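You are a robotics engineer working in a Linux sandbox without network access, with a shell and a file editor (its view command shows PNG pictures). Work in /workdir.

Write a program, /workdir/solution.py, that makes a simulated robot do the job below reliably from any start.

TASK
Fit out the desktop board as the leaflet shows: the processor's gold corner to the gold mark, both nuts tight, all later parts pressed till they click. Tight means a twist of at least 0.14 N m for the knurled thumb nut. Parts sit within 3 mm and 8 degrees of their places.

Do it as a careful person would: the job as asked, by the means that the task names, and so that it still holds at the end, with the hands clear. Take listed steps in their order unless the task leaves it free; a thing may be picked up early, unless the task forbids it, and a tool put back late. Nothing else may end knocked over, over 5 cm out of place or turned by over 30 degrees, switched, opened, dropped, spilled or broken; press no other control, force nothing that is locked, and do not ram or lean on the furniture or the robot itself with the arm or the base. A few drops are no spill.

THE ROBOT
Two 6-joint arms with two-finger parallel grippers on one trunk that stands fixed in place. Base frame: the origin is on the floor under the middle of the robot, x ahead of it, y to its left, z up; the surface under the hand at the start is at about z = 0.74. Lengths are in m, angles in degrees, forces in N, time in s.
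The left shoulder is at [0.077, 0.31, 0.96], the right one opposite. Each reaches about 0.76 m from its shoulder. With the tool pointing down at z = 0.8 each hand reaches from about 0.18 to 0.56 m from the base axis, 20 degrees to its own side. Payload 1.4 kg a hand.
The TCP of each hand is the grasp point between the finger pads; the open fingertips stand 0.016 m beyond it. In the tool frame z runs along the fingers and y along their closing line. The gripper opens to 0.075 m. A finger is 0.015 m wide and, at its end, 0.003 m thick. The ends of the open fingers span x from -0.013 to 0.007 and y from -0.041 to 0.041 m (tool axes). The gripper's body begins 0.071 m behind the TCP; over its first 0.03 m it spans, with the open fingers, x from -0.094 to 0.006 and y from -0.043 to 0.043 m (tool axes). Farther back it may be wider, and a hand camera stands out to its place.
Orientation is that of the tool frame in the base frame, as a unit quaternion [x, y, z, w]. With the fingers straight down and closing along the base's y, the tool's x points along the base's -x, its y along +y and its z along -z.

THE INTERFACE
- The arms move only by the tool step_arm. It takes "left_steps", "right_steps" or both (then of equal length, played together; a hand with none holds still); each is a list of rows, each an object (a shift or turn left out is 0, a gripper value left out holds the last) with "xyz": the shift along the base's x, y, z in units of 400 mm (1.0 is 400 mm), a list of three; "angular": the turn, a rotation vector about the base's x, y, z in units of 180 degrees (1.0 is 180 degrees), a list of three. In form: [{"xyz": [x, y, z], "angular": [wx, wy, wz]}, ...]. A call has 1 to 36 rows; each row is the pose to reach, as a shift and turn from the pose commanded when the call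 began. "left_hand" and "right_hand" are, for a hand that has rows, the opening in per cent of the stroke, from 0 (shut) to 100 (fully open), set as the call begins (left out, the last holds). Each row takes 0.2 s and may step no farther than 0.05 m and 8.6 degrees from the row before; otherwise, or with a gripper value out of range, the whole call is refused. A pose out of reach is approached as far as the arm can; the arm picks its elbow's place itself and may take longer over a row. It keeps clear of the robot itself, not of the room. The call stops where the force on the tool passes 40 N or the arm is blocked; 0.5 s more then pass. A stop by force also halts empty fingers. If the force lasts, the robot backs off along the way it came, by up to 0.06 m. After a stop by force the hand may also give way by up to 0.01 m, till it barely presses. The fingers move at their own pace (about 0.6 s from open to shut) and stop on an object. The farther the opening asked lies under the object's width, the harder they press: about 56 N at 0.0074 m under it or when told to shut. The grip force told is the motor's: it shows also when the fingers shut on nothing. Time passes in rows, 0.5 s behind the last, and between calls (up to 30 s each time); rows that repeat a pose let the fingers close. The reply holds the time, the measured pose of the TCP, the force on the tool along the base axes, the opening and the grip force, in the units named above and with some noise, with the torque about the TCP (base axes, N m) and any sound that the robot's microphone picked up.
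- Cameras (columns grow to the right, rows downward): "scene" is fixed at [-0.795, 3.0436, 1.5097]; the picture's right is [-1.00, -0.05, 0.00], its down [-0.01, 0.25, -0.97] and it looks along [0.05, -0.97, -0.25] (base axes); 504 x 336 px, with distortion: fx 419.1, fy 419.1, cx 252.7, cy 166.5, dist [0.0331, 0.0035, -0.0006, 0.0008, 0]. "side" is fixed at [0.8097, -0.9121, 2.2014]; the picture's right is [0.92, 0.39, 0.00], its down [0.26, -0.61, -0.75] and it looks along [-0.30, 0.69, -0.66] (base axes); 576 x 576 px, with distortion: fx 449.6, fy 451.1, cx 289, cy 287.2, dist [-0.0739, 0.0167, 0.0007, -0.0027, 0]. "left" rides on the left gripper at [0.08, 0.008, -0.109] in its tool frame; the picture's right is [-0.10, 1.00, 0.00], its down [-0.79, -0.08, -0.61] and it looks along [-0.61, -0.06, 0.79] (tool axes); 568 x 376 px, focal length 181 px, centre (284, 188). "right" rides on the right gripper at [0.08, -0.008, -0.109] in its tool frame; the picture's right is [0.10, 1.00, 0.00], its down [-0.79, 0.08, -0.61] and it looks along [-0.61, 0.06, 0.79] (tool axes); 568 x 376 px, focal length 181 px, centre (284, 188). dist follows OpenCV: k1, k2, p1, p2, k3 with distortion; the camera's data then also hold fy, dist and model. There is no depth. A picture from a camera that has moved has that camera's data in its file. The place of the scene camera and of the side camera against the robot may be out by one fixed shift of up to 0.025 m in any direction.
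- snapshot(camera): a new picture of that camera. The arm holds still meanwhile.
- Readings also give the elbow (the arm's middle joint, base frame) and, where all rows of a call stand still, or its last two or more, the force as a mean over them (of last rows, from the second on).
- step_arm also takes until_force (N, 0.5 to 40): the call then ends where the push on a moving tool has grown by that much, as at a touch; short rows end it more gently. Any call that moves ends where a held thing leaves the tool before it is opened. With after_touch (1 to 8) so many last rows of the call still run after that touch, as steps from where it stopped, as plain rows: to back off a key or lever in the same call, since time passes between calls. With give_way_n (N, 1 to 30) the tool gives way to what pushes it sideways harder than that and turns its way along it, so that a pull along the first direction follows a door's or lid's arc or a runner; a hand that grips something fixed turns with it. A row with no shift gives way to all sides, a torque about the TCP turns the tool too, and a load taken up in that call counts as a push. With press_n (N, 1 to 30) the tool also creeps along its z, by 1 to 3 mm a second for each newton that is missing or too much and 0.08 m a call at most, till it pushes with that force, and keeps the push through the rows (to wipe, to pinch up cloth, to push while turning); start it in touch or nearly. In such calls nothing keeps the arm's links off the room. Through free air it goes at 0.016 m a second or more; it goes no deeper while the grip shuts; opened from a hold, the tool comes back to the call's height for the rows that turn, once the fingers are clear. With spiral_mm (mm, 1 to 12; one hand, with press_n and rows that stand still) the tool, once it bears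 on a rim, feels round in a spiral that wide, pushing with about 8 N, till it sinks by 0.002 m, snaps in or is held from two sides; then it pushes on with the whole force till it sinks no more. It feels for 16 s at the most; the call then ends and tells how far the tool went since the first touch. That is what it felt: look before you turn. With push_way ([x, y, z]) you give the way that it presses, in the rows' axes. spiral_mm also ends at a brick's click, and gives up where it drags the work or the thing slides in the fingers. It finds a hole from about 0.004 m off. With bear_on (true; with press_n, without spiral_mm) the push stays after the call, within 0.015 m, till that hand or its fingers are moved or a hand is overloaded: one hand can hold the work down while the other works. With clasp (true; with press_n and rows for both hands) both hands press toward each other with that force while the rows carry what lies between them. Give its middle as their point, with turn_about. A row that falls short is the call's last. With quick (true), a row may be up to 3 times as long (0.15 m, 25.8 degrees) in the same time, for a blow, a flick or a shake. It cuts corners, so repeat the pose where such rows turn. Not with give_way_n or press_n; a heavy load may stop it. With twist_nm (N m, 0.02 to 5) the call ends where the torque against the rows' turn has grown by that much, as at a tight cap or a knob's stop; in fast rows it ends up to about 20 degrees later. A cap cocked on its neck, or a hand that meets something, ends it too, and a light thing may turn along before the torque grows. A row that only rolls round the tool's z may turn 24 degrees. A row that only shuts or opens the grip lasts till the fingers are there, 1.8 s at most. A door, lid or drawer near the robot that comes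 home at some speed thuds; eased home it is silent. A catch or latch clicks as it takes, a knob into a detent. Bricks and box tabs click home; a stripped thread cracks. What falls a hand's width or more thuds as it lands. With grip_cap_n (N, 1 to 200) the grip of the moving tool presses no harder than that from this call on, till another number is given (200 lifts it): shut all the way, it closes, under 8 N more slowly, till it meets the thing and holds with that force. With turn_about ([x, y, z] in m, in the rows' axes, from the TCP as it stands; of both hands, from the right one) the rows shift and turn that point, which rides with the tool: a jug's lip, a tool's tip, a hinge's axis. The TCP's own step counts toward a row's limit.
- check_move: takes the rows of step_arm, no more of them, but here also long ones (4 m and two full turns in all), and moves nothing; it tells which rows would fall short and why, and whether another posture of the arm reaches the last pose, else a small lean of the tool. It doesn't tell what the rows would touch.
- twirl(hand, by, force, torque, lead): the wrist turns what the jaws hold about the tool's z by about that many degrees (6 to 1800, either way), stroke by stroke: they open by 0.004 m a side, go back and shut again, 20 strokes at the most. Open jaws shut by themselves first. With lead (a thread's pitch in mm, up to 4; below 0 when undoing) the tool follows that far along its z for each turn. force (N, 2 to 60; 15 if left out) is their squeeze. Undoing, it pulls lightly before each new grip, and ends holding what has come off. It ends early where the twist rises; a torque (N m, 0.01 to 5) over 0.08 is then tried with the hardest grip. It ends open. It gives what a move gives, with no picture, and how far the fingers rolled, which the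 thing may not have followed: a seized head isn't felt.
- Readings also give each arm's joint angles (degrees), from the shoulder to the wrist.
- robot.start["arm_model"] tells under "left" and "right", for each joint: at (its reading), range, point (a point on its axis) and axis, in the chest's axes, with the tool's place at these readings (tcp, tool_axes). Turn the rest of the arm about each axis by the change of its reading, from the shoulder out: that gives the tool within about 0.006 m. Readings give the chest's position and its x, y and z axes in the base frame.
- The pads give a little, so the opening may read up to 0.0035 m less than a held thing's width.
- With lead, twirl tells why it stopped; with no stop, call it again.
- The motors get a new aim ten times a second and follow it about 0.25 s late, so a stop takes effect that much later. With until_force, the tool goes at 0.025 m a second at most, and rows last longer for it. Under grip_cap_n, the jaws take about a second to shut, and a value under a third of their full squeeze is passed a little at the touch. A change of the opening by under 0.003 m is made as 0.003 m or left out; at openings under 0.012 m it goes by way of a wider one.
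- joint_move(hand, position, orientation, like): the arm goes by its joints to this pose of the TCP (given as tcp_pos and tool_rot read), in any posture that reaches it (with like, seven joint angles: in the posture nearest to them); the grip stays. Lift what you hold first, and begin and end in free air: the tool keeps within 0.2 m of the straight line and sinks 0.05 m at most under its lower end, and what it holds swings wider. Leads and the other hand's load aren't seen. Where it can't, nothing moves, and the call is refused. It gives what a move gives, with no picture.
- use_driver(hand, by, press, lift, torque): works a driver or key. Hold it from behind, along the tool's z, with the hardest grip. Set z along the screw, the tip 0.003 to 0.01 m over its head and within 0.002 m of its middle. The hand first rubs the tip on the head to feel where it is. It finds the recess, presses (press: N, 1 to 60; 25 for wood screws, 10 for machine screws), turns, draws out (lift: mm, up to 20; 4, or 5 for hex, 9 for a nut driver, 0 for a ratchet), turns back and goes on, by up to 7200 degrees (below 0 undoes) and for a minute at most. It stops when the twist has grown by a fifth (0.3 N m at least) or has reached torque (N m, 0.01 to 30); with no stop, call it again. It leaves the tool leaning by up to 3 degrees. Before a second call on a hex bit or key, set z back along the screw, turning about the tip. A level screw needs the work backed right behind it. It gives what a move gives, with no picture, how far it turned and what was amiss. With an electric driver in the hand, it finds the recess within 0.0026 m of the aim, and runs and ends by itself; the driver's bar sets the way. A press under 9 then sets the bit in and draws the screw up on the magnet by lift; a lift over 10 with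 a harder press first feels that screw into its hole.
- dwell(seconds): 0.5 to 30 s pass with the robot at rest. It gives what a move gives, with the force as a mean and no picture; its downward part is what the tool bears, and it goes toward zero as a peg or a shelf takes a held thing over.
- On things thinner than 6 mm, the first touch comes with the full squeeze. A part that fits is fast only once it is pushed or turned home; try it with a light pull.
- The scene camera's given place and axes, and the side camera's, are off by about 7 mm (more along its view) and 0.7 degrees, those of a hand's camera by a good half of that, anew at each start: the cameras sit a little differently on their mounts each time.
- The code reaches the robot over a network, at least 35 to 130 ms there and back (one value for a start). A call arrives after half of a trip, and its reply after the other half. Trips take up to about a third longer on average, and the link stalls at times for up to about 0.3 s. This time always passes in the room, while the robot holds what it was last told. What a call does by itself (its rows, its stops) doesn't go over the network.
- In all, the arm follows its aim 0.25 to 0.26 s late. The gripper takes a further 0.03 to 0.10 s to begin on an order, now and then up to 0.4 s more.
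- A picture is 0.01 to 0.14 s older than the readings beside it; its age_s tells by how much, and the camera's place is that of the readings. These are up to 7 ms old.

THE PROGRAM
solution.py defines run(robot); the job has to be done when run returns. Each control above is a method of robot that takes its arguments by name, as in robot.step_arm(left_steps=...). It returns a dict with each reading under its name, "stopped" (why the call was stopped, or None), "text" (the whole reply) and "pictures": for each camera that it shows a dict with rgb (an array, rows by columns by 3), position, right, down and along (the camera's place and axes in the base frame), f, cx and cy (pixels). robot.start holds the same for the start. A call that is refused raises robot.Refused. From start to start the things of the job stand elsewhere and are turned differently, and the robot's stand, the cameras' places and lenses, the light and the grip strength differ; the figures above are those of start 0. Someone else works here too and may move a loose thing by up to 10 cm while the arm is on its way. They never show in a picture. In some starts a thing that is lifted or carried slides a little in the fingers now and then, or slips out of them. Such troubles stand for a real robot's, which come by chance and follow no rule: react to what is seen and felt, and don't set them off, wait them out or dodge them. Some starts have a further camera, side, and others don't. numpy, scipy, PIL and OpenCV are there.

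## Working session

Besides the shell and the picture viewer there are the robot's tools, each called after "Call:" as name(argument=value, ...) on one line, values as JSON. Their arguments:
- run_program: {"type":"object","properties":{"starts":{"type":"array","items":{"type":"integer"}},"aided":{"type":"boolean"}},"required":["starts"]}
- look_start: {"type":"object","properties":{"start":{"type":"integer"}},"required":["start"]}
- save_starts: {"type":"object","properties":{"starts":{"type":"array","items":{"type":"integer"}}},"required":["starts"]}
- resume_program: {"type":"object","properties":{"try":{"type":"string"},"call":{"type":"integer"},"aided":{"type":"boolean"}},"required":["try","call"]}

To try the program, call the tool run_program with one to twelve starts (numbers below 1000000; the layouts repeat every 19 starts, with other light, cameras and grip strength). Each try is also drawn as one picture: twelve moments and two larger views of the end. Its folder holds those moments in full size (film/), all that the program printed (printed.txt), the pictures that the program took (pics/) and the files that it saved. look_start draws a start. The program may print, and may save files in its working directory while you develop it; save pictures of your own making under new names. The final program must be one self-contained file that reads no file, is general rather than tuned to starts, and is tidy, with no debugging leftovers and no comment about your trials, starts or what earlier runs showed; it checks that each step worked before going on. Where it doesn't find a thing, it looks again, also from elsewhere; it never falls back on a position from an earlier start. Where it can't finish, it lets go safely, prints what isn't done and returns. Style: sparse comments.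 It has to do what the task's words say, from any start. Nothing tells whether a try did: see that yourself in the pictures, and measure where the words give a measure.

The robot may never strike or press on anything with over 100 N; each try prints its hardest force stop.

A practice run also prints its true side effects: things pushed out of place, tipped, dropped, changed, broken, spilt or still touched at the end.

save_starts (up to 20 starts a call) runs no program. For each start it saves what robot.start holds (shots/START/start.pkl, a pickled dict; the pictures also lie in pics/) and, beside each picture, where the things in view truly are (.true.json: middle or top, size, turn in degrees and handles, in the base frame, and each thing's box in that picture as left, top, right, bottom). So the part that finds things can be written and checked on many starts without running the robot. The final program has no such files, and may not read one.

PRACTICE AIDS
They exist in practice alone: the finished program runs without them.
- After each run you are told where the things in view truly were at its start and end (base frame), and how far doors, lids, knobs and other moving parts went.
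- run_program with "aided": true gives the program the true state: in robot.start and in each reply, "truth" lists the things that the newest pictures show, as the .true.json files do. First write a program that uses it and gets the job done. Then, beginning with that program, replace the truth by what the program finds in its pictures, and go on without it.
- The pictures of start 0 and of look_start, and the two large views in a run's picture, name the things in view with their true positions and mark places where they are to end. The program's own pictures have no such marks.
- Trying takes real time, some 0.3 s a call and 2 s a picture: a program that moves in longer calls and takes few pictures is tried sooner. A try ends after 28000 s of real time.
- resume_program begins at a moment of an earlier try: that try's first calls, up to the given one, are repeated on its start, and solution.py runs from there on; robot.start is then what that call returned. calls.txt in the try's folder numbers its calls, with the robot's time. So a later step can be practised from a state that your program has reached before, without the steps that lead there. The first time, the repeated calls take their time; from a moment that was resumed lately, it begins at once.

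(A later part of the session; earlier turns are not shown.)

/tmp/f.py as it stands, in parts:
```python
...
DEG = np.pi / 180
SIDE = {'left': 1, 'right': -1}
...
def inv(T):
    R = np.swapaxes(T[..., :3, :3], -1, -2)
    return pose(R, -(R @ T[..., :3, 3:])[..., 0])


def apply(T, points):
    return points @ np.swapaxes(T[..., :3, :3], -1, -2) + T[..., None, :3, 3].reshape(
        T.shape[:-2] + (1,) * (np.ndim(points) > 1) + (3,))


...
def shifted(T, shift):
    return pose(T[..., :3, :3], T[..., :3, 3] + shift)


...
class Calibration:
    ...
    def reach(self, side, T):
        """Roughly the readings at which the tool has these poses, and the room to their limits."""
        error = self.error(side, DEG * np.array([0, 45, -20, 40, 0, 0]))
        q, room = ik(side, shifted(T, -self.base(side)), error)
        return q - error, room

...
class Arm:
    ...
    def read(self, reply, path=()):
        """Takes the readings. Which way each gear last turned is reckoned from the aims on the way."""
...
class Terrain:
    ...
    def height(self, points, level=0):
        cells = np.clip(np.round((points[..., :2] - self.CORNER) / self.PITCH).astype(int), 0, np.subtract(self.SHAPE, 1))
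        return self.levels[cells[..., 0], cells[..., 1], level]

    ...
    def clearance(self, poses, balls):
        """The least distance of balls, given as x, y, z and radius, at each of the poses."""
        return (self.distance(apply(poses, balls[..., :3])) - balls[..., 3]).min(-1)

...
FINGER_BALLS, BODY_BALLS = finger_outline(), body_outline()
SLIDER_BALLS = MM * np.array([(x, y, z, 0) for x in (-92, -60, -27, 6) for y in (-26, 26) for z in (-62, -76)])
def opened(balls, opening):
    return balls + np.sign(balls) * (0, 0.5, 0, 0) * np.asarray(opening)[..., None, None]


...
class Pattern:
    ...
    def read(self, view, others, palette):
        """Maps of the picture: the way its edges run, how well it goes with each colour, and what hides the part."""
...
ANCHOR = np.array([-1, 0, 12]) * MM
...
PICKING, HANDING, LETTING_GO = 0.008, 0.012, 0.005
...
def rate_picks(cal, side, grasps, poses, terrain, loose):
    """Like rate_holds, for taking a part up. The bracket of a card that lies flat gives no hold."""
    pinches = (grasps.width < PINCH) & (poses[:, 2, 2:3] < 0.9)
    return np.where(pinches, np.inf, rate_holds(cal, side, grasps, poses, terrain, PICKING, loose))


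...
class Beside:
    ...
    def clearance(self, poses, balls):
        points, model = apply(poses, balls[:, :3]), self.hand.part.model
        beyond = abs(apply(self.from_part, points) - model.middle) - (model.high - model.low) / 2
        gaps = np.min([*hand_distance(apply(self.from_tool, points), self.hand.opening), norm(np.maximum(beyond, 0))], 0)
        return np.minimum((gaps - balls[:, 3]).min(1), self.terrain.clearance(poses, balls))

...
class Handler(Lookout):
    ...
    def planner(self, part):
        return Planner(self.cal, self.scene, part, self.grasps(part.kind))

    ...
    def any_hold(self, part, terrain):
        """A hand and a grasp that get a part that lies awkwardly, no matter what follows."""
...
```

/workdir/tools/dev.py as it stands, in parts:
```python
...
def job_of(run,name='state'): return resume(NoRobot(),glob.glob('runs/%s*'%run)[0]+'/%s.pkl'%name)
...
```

```bash
cd /workdir; python3 tools/sum.py 053 long; python3 tools/sum.py 052 long;  python3 tools/sum.py 052 clock; awk '/===== drive heat/{f=1} f{print; n++} n>70{exit}' runs/053_start201/notes.txt | cut -c1-200 | tail -45; sed -n 1,400p src/p_seat.py
```

```text
long heat sink: 193@458+284 PsHsHHsLPsHHsHsLr4S4PsHs!LPsHsk | 193@742+364 rrggrrS4rrS3r!r4gS4rS4r!r4S TIME | 195@512+45 PsHsk# | 195@557+46 PsHsk | 198@466+258 PsHsk9HsHsk#nk#np | 198@724+321 PsHsHsHLPsHsHsHsLr4S4rSSPsHs!LPsknk | 199@471+55 PrPsHsk | 199@526+79 iPPsHsk | 200@555+37 PsHsk | 200@592+46 PsHsk | 201@511+54 PsHsk# | 201@565+206 PsHsk#nk#n#3pPsk#nk#np | 202@439+46 PsHsk | 202@485+46 PsHsk | 203@474+49 PsHsk | 203@523+35 PsHsk | 204@461+64 iDrPsHsk | 204@525+44 PsHsk | 206@453+38 Psk | 206@491+51 PsHsk | 207@429+486 PPsLPsHsk##nk#nk3##nkk#nk#nk##n##p#3pPskn#3ppPskn##p FAIL | 207@915+146 iDriDriDrPPsHsHsknknk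 | 207@1061+217 Psknkknkn##p##pPskn#3pPPsPs! FAIL | 207@1278+48 rPsHsk | 208@556+43 PsHsk | 208@599+78 PsHsLiDriDriDri!i!i! FAIL | 208@677+7 i!i!i! FAIL | 208@684+6 i!i!i! FAIL
long heat sink: 171@836+46 PsHsk | 171@882+60 PPsHsk | 172@507+58 Psk#np | 172@565+42 PsHsk## | 173@494+42 PsHsk | 173@536+226 PsHsknkknk5nkk | 175@440+42 PsHsk | 175@482+287 PPsrPsHsk3LPsk13 FAILL | 177@452+46 PsHsk | 177@498+184 Psk#nk#nk#n!LPPs | 178@587+44 PsHsk | 178@631+62 PsHsk | 181@637+286 PsHskknkn#pPPsPsPsPsPsPsPs!rPsHs FAILL | 181@923+44 PsHsk | 182@794+50 Psk# | 182@844+123 gr4SSrSSPsHsk | 184@473+75 Ps<SLIP>rPsHsk#nk | 184@548+131 Ps<SLIP>rPPsHsk5 | 187@440+115 Psk#nk#nk#np | 187@555+65 PsHsk#np | 188@486+79 PP#PsHHsHsk | 188@565+100 iDriDrPsHHsHsk | 189@521+287 PsHsLiDriDriDriDriDriDriDriDriDriDriDrP3sHsk3 FAILL | 189@808+89 PPsHsk##nk#
clock cell: 171@942+43 Ps | 172@607+35 Psk | 173@762+30 Psk | 175@769+38 Psk | 177@682+47 Psk# | 178@693+42 PPsk | 181@967+46 Pssk | 182@967+145 PsPsPsPsPsPsPsPs!r4SSi!ri! FAIL | 184@679+72 PPsHsHs | 187@620+39 Ps | 188@665+195 Psk##n!LPPsk#n#3p#3p#3 | 189@897+280 PsPsPsPsPsPsPsPs!r4SSrPPiPPsPsPsPsPsPsPs FAIL
891 2367s line up [ 2.2 -1.2]mm 1.0mm 0.00
892 2370s line up [-2.1 -2.5]mm 4.7mm 0.00
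893 2373s line up [-0.4  0. ]mm 3.0mm 0.00
894 2373s board 0.71 308 [-0.4  1.9  0.1  0.1  0.   0. ] 1
895 2373s board 0.68 295 [ 3.4  4.2 -3.4  0.6 -0.   0.6] 1
895 2373s in hand 0.61/0.70/1.0 [-1.6 -0.3  0.1  0.1 -0.7 -0. ]
895 2373s in hand 0.61/0.70/1.0 [-1.6 -0.3  0.1  0.1 -0.7 -0. ]
895 2373s line up [-0.8  0.6]mm 3.2mm 0.00
895 2373s line up [-0.8  0.6]mm 3.2mm 0.00
896 2376s sink 0.41 0.64 1.67
898 2379s board 0.68 294 [-1.2 -1.5 -3.8 -0.4  0.4 -0.1] 3
899 2379s board 0.70 302 [ 3.6  4.7 -3.9  0.7 -0.1  0.6] 1
899 2379s in hand 0.69/0.71/1.0! [-2.1 -0.4 -1.2  0.6  1.5  0.4]
899 2379s in hand 0.69/0.71/1.0! [-2.1 -0.4 -1.2  0.6  1.5  0.4]
899 2379s peck -1.5mm [-1.3  0.2  1.   2.2  0.3  0.6] 0.8mm E(-1 1 1 t18/19)
903 2387s board 0.67 293 [ 1.1 -0.4  0.9  0.2  0.  -0.2] 1
904 2387s board 0.68 294 [ 3.6  4.5 -3.4  0.6 -0.1  0.6] 1
904 2387s sits 0.47/0.48/1.0 [-0.8 -0.2  1.   0.2  2.5  0.4] E(-1 -0 -1 t3/2)
904 2387s sits 0.47/0.48/1.0 [-0.8 -0.2  1.   0.2  2.5  0.4] E(-1 -0 -1 t3/2)
907 2397s board 0.75 324 [-0.7 -1.2 -0.6  0.   0.1 -0.2] 1
907 2397s board 0.74 320 [-0.5 -1.2 -0.6 -0.   0.  -0.2] 1
907 2397s sits 0.23/0.39/0.9 [ 0.2  0.3 -0.5  0.1  0.8  0.6] E(-0 0 -2 t1/2)
910 2411s board 0.78 341 [ 0.5  1.2  0.1  0.2 -0.1  0. ] 1
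910 2411s board 0.73 318 [ 0.5  1.  -0.   0.1 -0.1  0. ] 1
910 2411s sits 0.34/0.74/1.0! [-0.4  5.   4.3 -6.7  0.9  0.4] E(-1 6 3 t7/2)
912 2415s board 0.82 355 [ 0.6 -0.2 -0.6 -0.1  0.1 -0.1] 1
912 2415s examine drive heat sink ((0.20 0.56 1)) at[626 -42 761] z[ 0. -0.  1.] y[-0.01  1.    0.  ] E(0 1 -1 t0/2)
914 2425s board 0.77 335 [ 0.8 -0.  -0.2  0.1  0.  -0.1] 1
914 2425s examine drive heat sink ((0.41 0.72 1)) at[624 -41 760] z[ 0.22 -0.02  0.98] y[-0.    1.    0.02] E(-1 2 -3 t13/2)
914 2425s plan inf False False
914 2425s drag right 68 at[648 -39 779] z[ 0.51  0.6  -0.62] y[0.15 0.64 0.75] [-36.4 -16.7   0. ]mm 15.0mm
916 2458s board 0.67 293 [ 1.1 -0.7  1.1  0.2 -0.  -0.1] 1
916 2458s again 0.12/0.59/0.2 [ 1.8 -1.6  0.8  0.  -0.4 -0.6] E(1 0 -2 t12/2) [0.6  0.87 0.52]
917 2462s arrive [ 0.1 -0.  -0.9]mm
918 2465s dragged [-33.5 -13.1   5.9]mm [10.1  2.5 -3.7]
924 2483s board 0.75 325 [-0.5 -1.7 -1.1  0.   0.  -0.3] 1
924 2483s refind 0.35 None loose
924 2483s refind 0.35 None loose
926 2489s board 0.73 319 [-0.5 -1.4 -0.5 -0.1 -0.  -0.2] 1
928 2493s board 0.81 352 [-0.4 -1.6 -0.4 -0.  -0.  -0.3] 1
930 2498s board 0.67 291 [ 2.   1.6 -0.3 -0.  -0.   0.2] 1
933 2510s board 0.77 334 [ 0.4  1.6 -0.7 -0.1 -0.  -0.1] 1
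933 2510s refind 0.20 None loose
933 2510s refind 0.20 None loose
936 2528s board 0.84 366 [-0.4 -1.6 -1.2  0.  -0.  -0.3] 1


# ---------------------------------------------------------------- seating

SEARCH = MM * np.array([(0, 0, 0), (0, 0, 0), (2, 0, 0), (-2, 0, 0), (0, 0, 0), (0, 2, 0), (0, -2, 0), (3.3, 0, 0), (-3.3, 0, 0)])
NUT_OPENING, PITCH, STROKE_STEP, LOOSE_TURNS, MOST_TURNS = 0.032, 0.0008, 6.9 * DEG, 5.9, 12
CELL_OPENING, ROLL_STEP = 0.013, 17 * DEG


class Fitter(Handler):
    """Sets parts into their seats, presses them home and turns the nuts."""

    def line_up(self, hand, entry, terrain, board):
        """Brings the part just over its entry, so that the shoulder alone will lower it in. Tells the board's pose if it could."""
        def miss():
            point = apply(board, entry[:3, 3])
            swing, gap = jacobian(hand.side, hand.q, point)[:3, 1], hand.load[:3, 3] - point
            turn = difference(hand.load, board @ entry)[3:]
            askew = max(abs(turn[2]) * hand.part.kind.foot - 0.0006, 0) + 0.012 * max(norm(turn[:2]) - 2 * DEG, 0)
            note('line up', (gap - swing * gap[2] / swing[2])[:2], gap[2], askew)
            return norm(gap - swing * gap[2] / swing[2]) + max(-gap[2], 0) + max(gap[2] - 0.008, 0) + askew

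        for tries in range(10):
            goal = board @ entry @ inv(hand.grasp.G[0])
            if self.cal.reach(hand.side, goal)[1] < -DEG:
                return None
            q = self.cal.readings(hand.side, goal)
            q[1] += 0.004 / jacobian(hand.side, q, apply(board, entry[:3, 3]))[2, 1]
            hand.run_in(self.cal.tool(hand.side, q), terrain)
            if miss() < 0.0011 + 0.0001 * tries:
                board = self.sight_seat(hand)[0]
                if miss() < 0.0007 + 0.0001 * tries:
                    break
        return board if miss() < 0.005 else None

    def seating(self, hand, terrain, board, near=None):
        """The cost of bringing the held part home in its present grasp, if need be but for a last press, and the best seat."""
        seats = hand.part.seat @ hand.part.kind.all_seatings
        extra = 0 if near is None else np.where(abs(seats - near).max((1, 2)) < 0.22, 0, np.inf)
        for short in (0, SHORT):
            cost, k = rate_seats(self.cal, hand.side, hand.grasp, shifted(board @ seats, short * Z), terrain, extra)
            if np.isfinite(cost[0]):
                break
        return cost + 1500 * short, seats[k[0]]

    def present(self, hand, entry, terrain):
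        """Holds the part over its entry, where both cameras make it out. Tells the board's pose."""
        self.go(hand, shifted(self.scene.board @ entry, 0.02 * Z) @ inv(hand.grasp.G[0]), terrain)
        places, scores = [], []
        for tries in range(4):
            if tries < 3:
                self.watch(hand, shifted(hand.tool, -0.018 * Z), terrain, hand.watched + places)
            else:
                hand.other.travel(places[np.argmax(scores)], terrain)
            board, fit = self.sight_seat(hand, True)
            places.append(hand.other.tool)
            scores.append(fit.look + fit.share / 2)
            if not self.watching or scores[-1] > 0.85 - 0.07 * tries or tries == 2 and np.argmax(scores) == 2:
                break
        hand.watched.append(hand.other.tool)
        if scores[-1] < 0.5:
            raise Stuck('the %s cannot be made out in the fingers' % hand.part.kind.name)
        return board

    def gone_in(self, hand, seat, depth, terrain, felt=None):
        """Looks whether the held part is inside its seat, or over it with the fingers resting on something: 1 if so, a half if it may be."""
        kind, seen = hand.part.kind, self.sight_seat(hand, False, (0.003, 0.006) if felt is not None else (-0.003, 0.002))[0]
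        miss, shift = difference(hand.load, seen @ seat), self.scene.board @ inv(seen)
        height, aside = miss[2] if felt is None else (felt + 2 * miss[2]) / 3, norm(miss[:2])
        room = terrain.clearance(shift @ hand.tool, opened(FINGER_BALLS, hand.opening))
        note('peck' if felt is not None else 'no click', felt, miss, room, err(hand.part, shift @ hand.load))
        if room < 0.0012 and aside < 0.0012 and height < depth + (0.004 if kind.broad else -0.001):
            return 1
        if felt is None:
            hand.part.presses += 1
            return int(height < depth + min(0.0006 * hand.part.presses - 0.0026, 0.0005) and aside < 0.0025 + 0.002 * kind.broad)
        if kind.tab and miss[2] + aside > 0.0055:
            return 0
        if height < max((depth + kind.stop) / 2 + 0.0005, 0.0036 * kind.clicks) and aside < 0.0025 + kind.clicks * (0.0017 + 0.003 * kind.broad):
            return 1
        return 0.5 * (height < depth - 0.001 and aside < 0.0015)

    def seat(self, hand, seat, terrain):
        """Tries to set the held part into a seat, which is given in the board's frame. Tells whether it went in and was let go.

        After a miss it tries a little aside, first along the line of sight, which the pictures tell least well."""
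        part, kind = hand.part, hand.part.kind
        first = hand.grasp.G[0].copy()
        board = self.present(hand, shifted(seat, kind.entry * Z), terrain)
        clicks, hand.unsure = hand.clicks, 0
        sight = apply(board, seat[:3, 3]) - (hand.tool @ self.cal.mount(hand.side))[:3, 3]
        offsets = SEARCH @ rz(-np.arctan2(sight[1], sight[0]) - 50 * DEG * part.holds) / (1 + bool(kind.stop))
        for tries, offset in enumerate(offsets[hand.pecks:4 if hand.pecks < 4 else None]):
            distance, angle = kind.apart(hand.grasp.G[0], first)
            if distance > 0.002 or angle > 3 * DEG:
                cost, seat = self.seating(hand, terrain, board, seat)
                if angle > 10 * DEG or np.isinf(cost[0]):
                    hand.prior, hand.pecks = hand.grasp.G[0].copy(), hand.pecks + 2
                    break
            level = seat[2, 3] < part.seat[2, 3] + 1e-6
            depth = kind.entry if level else JUST_INSIDE
            firm = level and kind.clicks and norm((apply(inv(hand.grasp.G[0]), ANCHOR))[:2]) < max(0.035, 0.8 * kind.foot)
            board = self.line_up(hand, shifted(seat, depth * Z + offset), terrain, board)
            if board is None or tries and hand.unsure > 2:
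                hand.pecks += 4
                break
            hand.pecks += 1
            point, clicks = apply(board, seat[:3, 3]), min(clicks, hand.clicks)
            touch = hand.sink(hand.load[2, 3] - point[2] - depth + 0.001, point)
            home = self.cal.readings(hand.side, shifted(self.cal.tool(hand.side, touch), (kind.stop + 0.001 - depth) * Z))
            hand.push(point, (3, touch), (7.5, home))
            inside = hand.clicks > clicks or self.gone_in(hand, seat, depth, terrain, hand.load[2, 3] - point[2] + 0.0026)
            if inside and firm:
                hand.press((15, 22, 29), point, home, clicks)
            hand.relax(point)
            if inside == 1 and firm and hand.clicks == clicks:
                inside = self.gone_in(hand, seat, depth, terrain)
                if inside and kind.name == 'memory stick':
                    hand.press((35, 41), point, home, clicks)
                    hand.relax(point)
            if inside == 1 or hand.clicks > clicks:
                self.release(hand, shifted(self.scene.board @ part.seat, kind.stop * Z), terrain, 'seated')
                part.fast, part.turns = hand.clicks > clicks, 0
                return True
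            hand.glide(shifted(hand.tool, (point[2] + depth + 0.01 - hand.load[2, 3]) * Z))
        hand.glide(shifted(hand.tool, 0.02 * Z))
        if hand.unsure:
            hand.drive(hand.ahead(hand.q + np.outer((0, 0.01, 0.05), SHOULDER) / jacobian(hand.side, hand.q)[2, 1]))
        return False

    def sits(self, part, view):
        """Looks whether a part that was let go sits in its seat, or so that a press can bring it home."""
        scene, kind, views = self.scene, part.kind, [view]
        high, askew = (kind.entry, 8 * DEG) if kind.clicks else (min(kind.entry / 2, 0.003), 3.5 * DEG)
        while True:
            view, hand = views[-1], self.hands[views[-1].side]
            self.board_in(hand, view)
            board = hand.board
            shift = board @ inv(scene.board)
            T, around = shift @ part.T, [(model, shift @ T) for model, T in scene.around([part])]
            doubts, both = [lying_doubt(part, T, *doubt) for doubt in ((0.7, 1.5, 2, 2), (4, 3, 8, 8))], [view] + self.side_views(hand, board)
            fit = seek(kind, T, *doubts, both, lambda v: v.hand + around)
            miss = fit.T[:3, 3] - T[:3, 3]
            for view in both: note('sits', '%.2f/%.2f/%.1f' % (fit.look, fit.share, fit.seen) + '!' * fit.surprise, difference(fit.T, T), err(part, inv(shift) @ fit.T), view=view, show=[(part.model, fit.T)])
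            if fit.sure and norm(miss[:2]) < (0.005 if kind.broad and kind.clicks else 0.002) and miss[2] < high and kind.apart(fit.T, T)[1] < askew:
                part.offset = miss
                return True
            more = self.close_up(part, views) if len(views) < 3 else []
            if not more:
                break
            views += more
        part.T, part.state = inv(shift) @ fit.T if fit.sure else part.T, 'astray'
        return False

    def press_home(self, part):
        """Presses on a part with the shut fingers till it clicks, and slides it in first if it lies on a rim. Tells the hand that did."""
        terrain, found = self.scene.terrain(), []
        top = part.T[:3, 3].copy()
        top[2], aside = terrain.height(top, 2), part.offset * (1, 1, 0)
        on_rim = part.kind.broad and norm(aside) > 0.0018 and part.offset[2] > 0.002
        top += part.offset * (1, 1, 0.5) * on_rim
        yaw, tilt, roll = [g.ravel() * DEG for g in np.meshgrid(np.arange(-30, 31, 15), np.arange(-20, 56, 5), np.arange(-90, 91, 30))]
        for hand in self.hands.values():
            R = pointing(np.arctan2(*(top - shoulder(hand.side))[1::-1]) + yaw, tilt, roll)
            T = pose(R, top - R @ TIP + np.outer(abs(R[:, 2, :2]) @ (0.00625, 0.0027), Z))
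            room = np.minimum(*[self.cal.reach(hand.side, shifted(T, rise * Z))[1] for rise in (0, 0.02)])
            free = terrain.clearance(shifted(T, 0.005 * Z), hand_balls(0)[12:])
            cost = np.where((room > DEG) & (free > 0.003), 2 * lack(room, 12 * DEG) + 2 * lack(free, 0.008), np.inf)
            cost += abs(tilt) + 0.3 * abs(roll) + abs(yaw * tilt) + 2 * norm(top - shoulder(hand.side))
            cost += sum(R[:, :, 2] @ way > 0.96 for way in part.pressed)
            found.append((cost.min(), hand, T[cost.argmin()]))
        cost, hand, T = min(found, key=lambda f: f[0])
        if not np.isfinite(cost):
            raise Stuck('the %s is out of reach for a press' % part.kind.name)
        part.pressed.append(T[:3, 2])
        self.go(hand, shifted(T, 0.02 * Z), terrain, 0)
        self.look(hand)
        T, clicks = hand.board @ inv(self.scene.board) @ T, hand.clicks
        for tries in range(4):
            hand.run_in(shifted(T, 0.004 * Z), terrain)
            if norm(hand.tool[:2, 3] - T[:2, 3]) < 0.0015:
                break
        point = apply(T, TIP)
        home = hand.sink(hand.tool[2, 3] - T[2, 3], point)
        hand.push(point, (5, home))
        if on_rim:
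            hand.wipe(-aside * (1 + 0.002 / norm(aside)), 5, point, 0.001)
            point, home = apply(hand.tool, TIP), hand.q
            note('nudged', aside, point - apply(T, TIP))
        hand.press((15, 23, 30, 36, 41), point, home, clicks)
        hand.relax(point)
        hand.glide(shifted(hand.tool, 0.02 * Z))
        part.fast, part.offset = hand.clicks > clicks, np.zeros(3)
        note('pressed', hand.side, T, part.fast)
        return hand

    def roll(self, part):
        """Turns the round cell in its holder step by step, with a press after each, since it clicks only one way round."""
        terrain, middle, R = self.scene.terrain([part]), part.model.middle, rx(np.arange(4) * ROLL_STEP)
        seats, faces = part.seat @ pose(R, middle - R @ middle), self.grasps(part.kind)[self.grasps(part.kind).width < 0.005]
        cost = [rate_holds(self.cal, side, faces, self.scene.board @ seats, terrain, LETTING_GO) for side in self.hands]
        cost = np.maximum.accumulate(cost, 1)[:, 1:] + faces.cost - 1.5 * np.arange(3)[:, None]
        if np.isinf(cost.min()):
            return
        side, more, k = np.unravel_index(cost.argmin(), cost.shape)
        hand, stroke = list(self.hands.values())[side], seats[:more + 2] @ inv(faces.G[k])
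        note('roll', hand.side, cost.min(), more, self.scene.board @ stroke[0], self.scene.board @ stroke[-1])
        self.go(hand, shifted(self.scene.board @ stroke[0], 0.03 * Z), terrain, CELL_OPENING)
        self.look(hand)
        stroke, point, clicks = hand.board @ stroke, apply(hand.board @ part.seat, middle), hand.clicks
        for _ in range(26 // (more + 1)):
            hand.run_in(shifted(stroke[0], 0.001 * Z), self.scene.terrain(), -Z, 0.018)
            if hand.shut() and hand.opening < 0.0045:
                for T in stroke[1:]:
                    if hand.clicks == clicks:
                        path = hand.line(hand.tool, T, 0.005)
                        hand.drive(hand.ahead(path) + np.array([hand.bearing(4, point, q) - hand.aim_for(q) for q in path[1:]]))
                        note('rolled', difference(hand.tool, T), hand.opening, err(part, part.T))
                        hand.press((29,), point, hand.q, clicks)
                hand.relax(point)
            hand.grip(CELL_OPENING)
            hand.glide(shifted(hand.tool, 0.022 * Z))
            part.fast = hand.clicks > clicks
            if part.fast:
                break

    def strokes(self, part, home):
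        """The hand that can turn a nut the farthest at one go, and its poses in the nut's frame from first to last."""
        terrain, found = self.scene.terrain([part]), []
        for hand, depth, tilt in itertools.product(self.hands.values(), (0.012, 0.009, 0.006), np.arange(-20, 51, 5) * DEG):
            radial = np.arctan2(*(home[:3, 3] - shoulder(hand.side))[1::-1])
            R = pointing(radial + np.arange(22, -23, -1) * STROKE_STEP, tilt)
            T = pose(R, home[:3, 3] + (part.model.high[2] - depth) * Z - R @ ANCHOR)
            room = np.minimum(*[self.cal.reach(hand.side, shifted(T, rise * Z))[1] for rise in (0, 0.03)])
            free = terrain.clearance(T, hand_balls(NUT_OPENING))
            ease = np.minimum(room / (20 * DEG), free / 0.008)
            for count in (7, 11, 15, 19):
                least = np.lib.stride_tricks.sliding_window_view(ease, count).min(1)
                if least.max() > 0.2:
                    worth = np.log(count) - 2 * lack(least.max(), 1) + 60 * depth - 0.4 * abs(tilt)
                    found.append((worth, hand, inv(home) @ T[least.argmax():][:count]))
        if not found:
            raise Stuck('the nut is out of reach')
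        return max(found, key=lambda f: f[0])[1:]

    def screw(self, part, most):
        """Turns a nut stroke by stroke, till it has made so many turns or is tight."""
        home = self.scene.board @ part.seat
        hand, stroke = self.strokes(part, home)
        terrain, stops = self.scene.terrain(), 0
        height = lambda: max(part.kind.stop - PITCH * part.turns, 0)
        note('strokes', hand.side, len(stroke), home @ stroke[0])
        self.go(hand, shifted(home @ stroke[0], (height() + 0.03) * Z), terrain, NUT_OPENING)
        self.look(hand)
        place = pose(home[:3, :3], apply(hand.board, part.seat[:3, 3]))
        hand.run_in(shifted(place @ stroke[0], height() * Z), terrain, -Z, 0.02)
        while True:
            path = [self.cal.readings(hand.side, T) for T in shifted(place @ stroke, height() * Z)]
            gap = hand.tool[:3, 3] - self.cal.tool(hand.side, path[0])[:3, 3]
            if not hand.shut() or hand.opening < 0.012:
                part.state = 'astray'
                break
            start = hand.tool
            aims = [aim + hand.bearing(3, place[:3, 3], q) - hand.aim_for(q) for aim, q in zip(hand.ahead(path), path[1:])]
            reply = hand.drive(aims, twist_nm=0.2 + 0.08 * stops)
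            turned = -difference(hand.tool, start)[5]
            part.turns += turned / (2 * np.pi)
            note('stroke', gap, hand.opening, turned / DEG, reply[hand.side + '_ft_torque'][2] * 100, part.turns)
            stops = stops + 1 if 'torque' in (reply['stopped'] or '') else 0
            part.fast = stops >= (2 if part.turns > LOOSE_TURNS - 0.3 else 4)
            if part.fast or part.turns > most:
                break
            back = path[:max(int(turned / STROKE_STEP), 1)][::-1]
            hand.drive([hand.aim_for(hand.q)] * 3 + hand.ahead([hand.q] + back), opening=NUT_OPENING)
        hand.drive([hand.aim_for(hand.q)] * 3, opening=NUT_OPENING)
        hand.glide(shifted(hand.tool, 0.035 * Z))
        part.T = shifted(home, height() * Z)
        if part.turns > MOST_TURNS:
            part.state = 'astray'
```

```bash
cd /workdir; cat > t191.py <<'E'
exec(open('tools/dev.py').read())
np.set_printoptions(precision=2,suppress=True,linewidth=200)
for run in ('053_start208','053_start201'):
    job=job_of(run,'after_clock_cell' if run.endswith('208') else 'after_stick_drive')
    part=[p for p in job.scene.parts if p.kind.name=='clock cell'][0]
    pl=job.planner(part);g=pl.grasps;t=pl.terrain
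    print(run,part.middle*1e3,'foam',t.height(part.middle)*1e3)
    for rise in (0,0.0015,0.003,0.0045):
        poses=shifted(part.T,rise*Z)[None]
        c={s:rate_picks(job.cal,s,g,poses,t,pl.loose)[0] for s in SIDE}
        for s in SIDE:
            k=np.argmin(c[s]+g.cost);T=poses[0]@inv(g.G[k])
            print(rise,s,np.isfinite(c[s]).sum(),c[s][k],g.cost[k],g.width[k],T[:3,2],T[:3,1],apply(T,ANCHOR)*1e3)
    side='left';poses=part.T[None]
    tools=poses[0]@inv(g.G);ok=np.flatnonzero((job.cal.reach(side,tools)[1]>0.5*DEG)&(tools[:,2,2]<0.05)&(abs(tools[:,2,1])<0.55)&(tools[:,2,0]>-0.1))
    tips=t.clearance(shifted(tools[ok],0.0012*Z),opened(FINGER_BALLS[:40],g.width[ok]+PICKING))
    near=t.clearance(shifted(tools[ok],0.003*Z),opened(FINGER_BALLS,g.width[ok]+PICKING))
    b=t.clearance(tools[ok],BODY_BALLS);s=t.clearance(tools[ok],opened(SLIDER_BALLS,g.width[ok]+PICKING))
    for i in np.argsort(-tips)[:14]: print(tools[ok[i],:3,2],tools[ok[i],:3,0],apply(tools[ok[i]],ANCHOR)*1e3,np.array([g.width[ok[i]],tips[i],near[i],b[i],s[i]])*1e3)
    h,hold=job.any_hold(part,t)
    if h: T=part.T@inv(hold.G[0]);print('any',h.side,T[:3,2],T[:3,1],apply(T,ANCHOR)*1e3,hold.width,hold.cost)
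E
(ulimit -v 3000000; timeout 100 python3 -u t191.py); grep -n "pick clock\|shut\|arrive" runs/053_start201/notes.txt | awk -F'[: ]' '$2>830 && $2<870' | cut -c1-200;  grep -n "pick clock\|shut\|arrive\|again" runs/053_start208/notes.txt | awk -F'[: ]' '$2>743 && $2<818' | cut -c1-200
```

```text
053_start208 [594.55 126.93 754.22] foam 750.8955
0 left 0 inf 0.37276442540316923 0.0032 [ 0.02  1.   -0.  ] [ 1.   -0.02  0.  ] [594.55 126.93 754.22]
0 right 0 inf 0.37276442540316923 0.0032 [ 0.02  1.   -0.  ] [ 1.   -0.02  0.  ] [594.55 126.93 754.22]
0.0015 left 3 1.5080104 2.0136478709001975 0.020050073 [ 0.42 -0.01 -0.91] [ 0.02  1.   -0.  ] [597.15 126.86 755.72]
0.0015 right 0 inf 0.37276442540316923 0.0032 [ 0.02  1.   -0.  ] [ 1.   -0.02  0.  ] [594.55 126.93 755.72]
0.003 left 17 0.7029232 1.4305183726903965 0.020050073 [ 0.57 -0.01 -0.82] [ 0.02  1.   -0.  ] [597.15 126.86 757.22]
0.003 right 0 inf 0.37276442540316923 0.0032 [ 0.02  1.   -0.  ] [ 1.   -0.02  0.  ] [594.55 126.93 757.22]
0.0045 left 17 0.28291318 1.4305183726903965 0.020050073 [ 0.57 -0.01 -0.82] [ 0.02  1.   -0.  ] [597.15 126.86 758.72]
0.0045 right 0 inf 0.37276442540316923 0.0032 [ 0.02  1.   -0.  ] [ 1.   -0.02  0.  ] [594.55 126.93 758.72]
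any left [ 0.28 -0.29 -0.91] [0.86 0.5  0.11] [594.55 126.93 753.22] [0.01] [1.44]
053_start201 [643.34 183.12 754.77] foam 750.9409
0 left 0 inf 0.37276442540316923 0.0032 [-0.02  1.    0.  ] [1.   0.02 0.  ] [643.34 183.12 754.77]
0 right 0 inf 0.37276442540316923 0.0032 [-0.02  1.    0.  ] [1.   0.02 0.  ] [643.34 183.12 754.77]
0.0015 left 5 0.9556502 1.67930212706862 0.020050073 [ 0.5   0.01 -0.87] [-0.02  1.    0.  ] [645.94 183.16 756.27]
0.0015 right 0 inf 0.37276442540316923 0.0032 [-0.02  1.    0.  ] [1.   0.02 0.  ] [643.34 183.12 756.27]
0.003 left 16 0.5368007 1.4305183726903965 0.020050073 [ 0.57  0.01 -0.82] [-0.02  1.    0.  ] [645.94 183.16 757.77]
0.003 right 0 inf 0.37276442540316923 0.0032 [-0.02  1.    0.  ] [1.   0.02 0.  ] [643.34 183.12 757.77]
0.0045 left 15 0.19911373 1.4305183726903965 0.020050073 [ 0.57  0.01 -0.82] [-0.02  1.    0.  ] [645.94 183.16 759.27]
0.0045 right 0 inf 0.37276442540316923 0.0032 [-0.02  1.    0.  ] [1.   0.02 0.  ] [643.34 183.12 759.27]
any left [ 0.36 -0.3  -0.88] [0.89 0.39 0.23] [643.34 183.12 756.77] [0.01] [3.02]
817:834 2229s pick clock cell left at[632 182 764] z[ 0.57  0.02 -0.82] y[-0.03  1.    0.  ] 20.1mm 36.1mm 19.6mm
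820:838 2242s arrive [-0.8  0.7  0.5]mm
821:839 2244s shut 26.3mm [20.1]mm 53
822:842 2250s shut 26.3mm [20.1]mm 52
823:845 2257s shut 25.9mm [20.1]mm 52
824:848 2264s shut 18.1mm [20.1]mm 52
719:751 1960s pick clock cell left at[585 127 763] z[ 0.64 -0.01 -0.77] y[0.02 1.   0.  ] 20.1mm 36.1mm 19.9mm
721:754 1968s again 0.64/0.98/0.8 [ 0.2 -0.2 -0.1 -0.   0.   0.1] E(3 -2 -1 t0/0) [0.6  0.91 0.52]
722:755 1972s arrive [0.2 1.  0.9]mm
723:756 1973s shut 26.2mm [20.1]mm 57
724:759 1980s shut 26.2mm [20.1]mm 57
725:762 1986s shut 26.0mm [20.1]mm 57
726:765 1992s shut 26.2mm [20.1]mm 57
730:770 2002s pick clock cell left at[584 128 763] z[ 0.64 -0.01 -0.77] y[0.02 1.   0.  ] 20.1mm 36.1mm 19.9mm
732:773 2008s again 0.56/0.91/1.0 [ 0.2 -2.4  0.2 -0.  -0.  -0. ] E(1 -4 -1 t0/2) [0.6  0.92 0.52]
733:774 2012s arrive [2.1 1.4 0. ]mm
735:776 2014s again 0.65/0.99/1.0 [ 0.7 -2.   0.3 -0.  -0.   0. ] E(2 -3 -0 t0/2) [0.61 0.91 0.56]
736:777 2018s arrive [-1.5 -0.8  0.3]mm
737:778 2019s shut 26.2mm [20.1]mm 57
738:781 2025s shut 26.0mm [20.1]mm 57
739:784 2031s shut 26.2mm [20.1]mm 57
740:787 2038s shut 26.0mm [20.1]mm 57
759:800 2061s pick clock cell left at[585 128 762] z[ 0.64 -0.01 -0.77] y[0.01 1.   0.  ] 20.1mm 36.1mm 19.9mm
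761:803 2068s again 0.79/0.98/0.8 [ 0.6 -1.   0.4 -0.  -0.  -0. ] E(3 -3 -1 t0/0) [0.59 0.91 0.51]
762:804 2072s arrive [-0.2 -0.1  0.9]mm
763:805 2073s shut 26.2mm [20.1]mm 57
764:808 2080s shut 26.2mm [20.1]mm 56
765:811 2086s shut 26.2mm [20.1]mm 57
766:814 2093s shut 26.0mm [20.1]mm 57
```

```bash
cd /workdir; awk '$1>=458 && $1<=742' runs/053_start193/notes.txt | grep -v " board \| line up\| arrive" | cut -c1-170 | head -60; echo; awk '$1>=724 && $1<=900' runs/053_start198/notes.txt | grep  " next \| plan \|pick \|hand over\|shut\|lay" | cut -c1-170 | head -40
```

```text
458 1317s saved after_square_heat_sink cpu 135 rss 417
458 1317s ===== long heat sink 0
461 1328s examine long heat sink ((0.65 0.93 0.84) (0.54 0.86 0.68) (0.38 0.28 0.73) (0.37 0.58 0.62)) at[328 -31 747] z[ 0.95 -0.31  0.02] y[-0.31 -0.95  0.03] E(3 -1 -0
461 1328s plan 3.83 True False
461 1328s pick long heat sink left at[332 -32 760] z[ 0.17 -0.09 -0.98] y[ 0.31  0.95 -0.03] 56.0mm 72.0mm 15.9mm
464 1350s again 0.68/0.76/1.0 [-0.7  0.7 -0.7  0.5  0.  -0.4] E(3 -0 0 t89/90) [0.72 0.69 0.39]
467 1356s again 0.69/0.81/1.0 [-0.8  0.7 -1.1  1.2  0.3 -0. ] E(3 -0 -0 t90/90) [0.74 0.7  0.43]
469 1361s shut 55.3mm [56.]mm 59
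471 1363s in hand 0.72/0.82/1.0 [-0.8 -0.2 -0.7 -0.4 -0.8 -0.2]
471 1363s next [inf] 3.29 True False
473 1377s swung 0.65/0.72/1.0 [-1.6  0.1 -4.5  0.  41.8 -0. ]
473 1377s in hand 0.65/0.72/1.0! [-1.6  0.1 -4.5  0.  41.8 -0. ]
473 1377s hand over left at[465  36 871] z[ 0.09 -0.74 -0.67] y[ 0.96 -0.12  0.27] at[463   6 860] z[0.1  0.99 0.1 ] y[-0.28 -0.07  0.96] 14.0mm 58.0mm [14.2]mm
475 1386s again 0.57/0.62/0.9! [ 1.   7.3  0.6 -2.5  0.  -0.8] E(4 7 -4 t93/55) [1.02 0.67 0.71]
478 1394s again 0.26/0.43/1.0 [ 1.  -2.  -0.3  1.3 -0.2  0.1] E(1 -8 -5 t97/56) [0.8  0.67 0.55]
481 1402s again 0.42/0.60/0.9! [ 2.6  5.6  2.6  3.5 -0.8  0.6] E(2 -0 -4 t99/56) [0.73 0.66 0.47]
483 1410s shut 0.00 [14.]mm 46
487 1421s in hand 0.65/0.67/0.9 [ 1.3  0.2 -0.1 -0.1  0.2 -0. ]
487 1421s next [inf] 4.03 True False
489 1432s in hand 0.56/0.61/1.0 [ 1.4  0.2 -0.7 -0.1  1.  -0.1]
489 1432s hand over left at[410  18 887] z[-0.19 -0.83 -0.53] y[ 0.97 -0.08 -0.24] at[407 -11 882] z[ 0.07  0.99 -0.08] y[-0.24 -0.06 -0.97] 14.0mm 22.0mm [13.]mm
491 1440s again 0.54/0.60/0.9 [ 0.2  0.1  2.4 -0.8  0.4  1. ] E(0 -2 -4 t85/44) [0.7  0.6  0.55]
494 1446s again 0.53/0.68/0.8! [ 4.4 12.7  3.2  6.7 -0.6 -1.9] E(2 6 -5 t92/45) [0.66 0.6  0.53]
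498 1458s in hand 0.56/0.63/0.9 [ 0.2  0.1 -1.2 -0.   0.7 -0.2]
498 1458s next [inf] 4.33 True False
500 1467s in hand 0.51/0.74/0.9 [ 0.5  0.  -1.6 -0.   0.9 -0.1]
500 1467s hand over left at[412  28 891] z[-0.15 -0.85 -0.51] y[ 0.95  0.01 -0.3 ] at[424  -1 882] z[ 0.13  0.98 -0.14] y[-0.3  -0.09 -0.95] 14.0mm 22.0mm [6.]mm
502 1474s again 0.67/0.65/0.9 [-0.1 -0.2  1.6  0.5  0.2  0.4] E(1 -2 -4 t86/45) [0.67 0.6  0.51]
505 1480s again 0.49/0.69/0.9 [ 1.2 -0.1  1.5 -0.5  0.2  1.7] E(-0 -5 -4 t85/45) [0.65 0.6  0.51]
508 1486s again 0.46/0.61/0.9! [ 4.8  9.2  0.2  1.1  0.4 -0.7] E(2 1 -5 t86/45) [0.64 0.59 0.5 ]
511 1491s again 0.65/0.72/0.9! [3.  9.8 0.9 1.2 1.1 1.3] E(-0 1 -4 t86/45) [0.64 0.59 0.5 ]
513 1497s shut 17.9mm [14.]mm 56
517 1508s swung 0.44/0.81/0.9 [ -0.2   0.5   4.6   1.  -33.5  -0.6]
517 1508s in hand 0.41/0.51/0.9 [ 0.4  0.2 -2.3 -0.2  0.9  0.3]
517 1508s next [inf] 3.77 True False
520 1524s sink 1.00 1.21 1.52
520 1524s lay down at[512 277 752] z[-0. -1.  0.] y[-1.  0.  0.] at[509 276 753] z[ 0.   -1.    0.01] y[-1.   -0.    0.01]
525 1533s examine long heat sink ((0.62 0.78 0.61) (0.49 0.33 0.50) (0.50 0.42 0.58) (0.44 0.43 0.48)) at[516 273 752] z[ 0.01 -1.    0.  ] y[-1.   -0.01  0.04] E(2 2 -0 
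525 1533s plan 4.37 True False
525 1533s pick long heat sink left at[517 266 765] z[-0.04 -0.09 -0.99] y[-1.   -0.01  0.04] 56.0mm 72.0mm 15.5mm
527 1543s again 0.69/0.71/1.0 [-1.5  0.3 -0.5 -0.4 -0.1  1.1] E(1 2 1 t89/90) [0.69 0.87 0.45]
529 1548s shut 55.4mm [56.]mm 59
531 1549s swung 0.73/0.63/1.0 [-3.4  0.1  9.4  0.3 62.3 -1.2]
531 1549s in hand 0.73/0.63/1.0! [-3.4  0.1  9.4  0.3 62.3 -1.2]
531 1549s next [inf] 7.80 True False
533 1566s in hand 0.62/0.53/1.0 [-0.1  0.6 -0.1  0.  -0.8  0.1]
533 1566s hand over left at[461 -38 878] z[ 0.13 -0.98 -0.16] y[ 0.98  0.15 -0.1 ] at[458 -51 882] z[ 0.24  0.87 -0.43] y[0.04 0.43 0.9 ] 14.0mm 38.0mm [12.8]mm
535 1570s again 0.33/0.64/0.7 [ 0.1  2.  -3.7 -0.1  1.  -1.4] E(6 4 5 t114/173) [0.56 0.66 0.48]
538 1577s again 0.28/0.41/1.0 [-2.4  0.8 -1.2  0.7 -1.1  1.7] E(-4 -5 7 t114/173) [0.56 0.66 0.48]
541 1584s again 0.31/0.56/0.9! [  0.8   0.2 -14.3   3.6   1.9   2.8] E(-1 -6 -5 t110/173) [0.55 0.66 0.47]
544 1591s again 0.39/0.36/1.0 [ 2.5  1.5 -0.6 -1.2  0.5 -0.8] E(0 -4 7 t116/173) [0.55 0.66 0.47]
547 1597s again 0.55/0.70/0.7! [ 6.6  7.7 -4.  -3.2  1.  -2.3] E(4 3 4 t117/173) [0.54 0.66 0.46]
550 1604s again 0.48/0.73/0.7! [ 6.1  9.5 -5.5 -5.5  0.1  2.4] E(4 4 4 t120/173) [0.54 0.66 0.45]
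554 1612s in hand 0.55/0.57/0.9 [-3.1  0.8 -0.7 -0.2 -0.1  0.4]
554 1612s next [inf] 7.99 True False
556 1623s in hand 0.56/0.59/0.8 [-3.   0.6 -1.  -0.   0.1  0.2]
556 1623s hand over left at[374 -58 882] z[ 0.04 -0.99 -0.11] y[ 0.97  0.06 -0.23] at[368 -73 890] z[-0.16  0.87 -0.46] y[0.19 0.49 0.85] 14.0mm 32.0mm [11.6]mm
558 1627s again 0.46/0.49/1.0 [-2.2  0.4 -3.6 -0.1 -0.   0.2] E(-2 -1 8 t118/167) [0.5  0.55 0.44]
561 1634s again 0.25/0.42/1.0 [ 0.4 -0.7 -5.4  0.8  0.4 -0.4] E(2 -3 9 t117/166) [0.49 0.54 0.43]
564 1640s again 0.42/0.48/1.0! [-0.7  0.7 -6.3 -4.9  1.2  3.6] E(1 -3 7 t122/166) [0.48 0.54 0.43]

727 1712s plan 3.78 True False
727 1712s pick long heat sink left at[326  72 758] z[-0.   -0.26 -0.97] y[ 1. -0. -0.] 56.0mm 72.0mm 15.2mm
732 1731s shut 55.1mm [56.]mm 51
734 1733s next [inf] 3.17 True False
736 1746s hand over left at[435  14 881] z[ 0.23 -0.85 -0.47] y[0.97 0.17 0.17] at[439 -12 878] z[-0.15  0.98 -0.09] y[-0.18  0.06  0.98] 14.0mm 22.0mm [10.8]mm
746 1773s shut 0.00 [14.]mm 39
750 1782s next [inf] 3.62 True False
752 1794s hand over left at[462 -38 879] z[ 0.14 -0.98 -0.16] y[ 0.98  0.16 -0.1 ] at[462 -70 887] z[ 0.25  0.88 -0.41] y[0.03 0.42 0.91] 14.0mm 20.0mm [17.3]mm
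768 1827s shut 0.00 [14.]mm 38
772 1836s next [inf] 3.85 True False
774 1849s hand over left at[466 -59 927] z[ 0.05 -0.99 -0.14] y[ 0.68 -0.07  0.73] at[459 -90 932] z[ 0.04  0.85 -0.53] y[-0.64  0.43  0.63] 14.0mm 20.0mm [9.7]mm
786 1876s next [inf] 3.93 True False
790 1905s lay down at[512 276 758] z[ 0.    0.97 -0.24] y[ 1. -0.  0.] at[507 277 755] z[-0.01  0.97 -0.24] y[ 1.    0.01 -0.02]
795 1913s plan 4.81 True False
795 1913s pick long heat sink left at[509 296 764] z[-0. -0. -1.] y[ 1.    0.01 -0.  ] 56.0mm 72.0mm 13.6mm
802 1933s shut 55.1mm [56.]mm 52
804 1935s next [inf] 8.08 True False
806 1952s hand over left at[434  32 932] z[-0.02 -0.92 -0.39] y[ 0.9  -0.19  0.39] at[427  15 935] z[ 0.2   0.96 -0.2 ] y[-0.34  0.26  0.91] 14.0mm 30.0mm [6.7]mm
816 1975s shut 0.00 [14.]mm 38
820 1984s next [inf] 7.97 True False
822 1998s hand over left at[462 -38 880] z[ 0.14 -0.98 -0.15] y[ 0.98  0.15 -0.1 ] at[476 -57 891] z[ 0.16  0.87 -0.46] y[0.02 0.47 0.88] 14.0mm 24.0mm [5.3]mm
838 2032s shut 0.00 [14.]mm 38
842 2040s next [inf] 7.84 True False
844 2052s hand over left at[462 -38 877] z[ 0.14 -0.98 -0.16] y[ 0.98  0.15 -0.11] at[458 -50 884] z[ 0.25  0.85 -0.46] y[0.02 0.47 0.88] 14.0mm 38.0mm [11.]mm
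862 2093s shut 1.7mm [14.]mm 2.00
866 2101s next [inf] 8.17 True False
869 2124s lay down at[512 288 745] z[0. 0. 1.] y[ 0.87 -0.5   0.  ] at[505 290 740] z[ 0.03 -0.02  1.  ] y[ 0.87 -0.5  -0.04]
```

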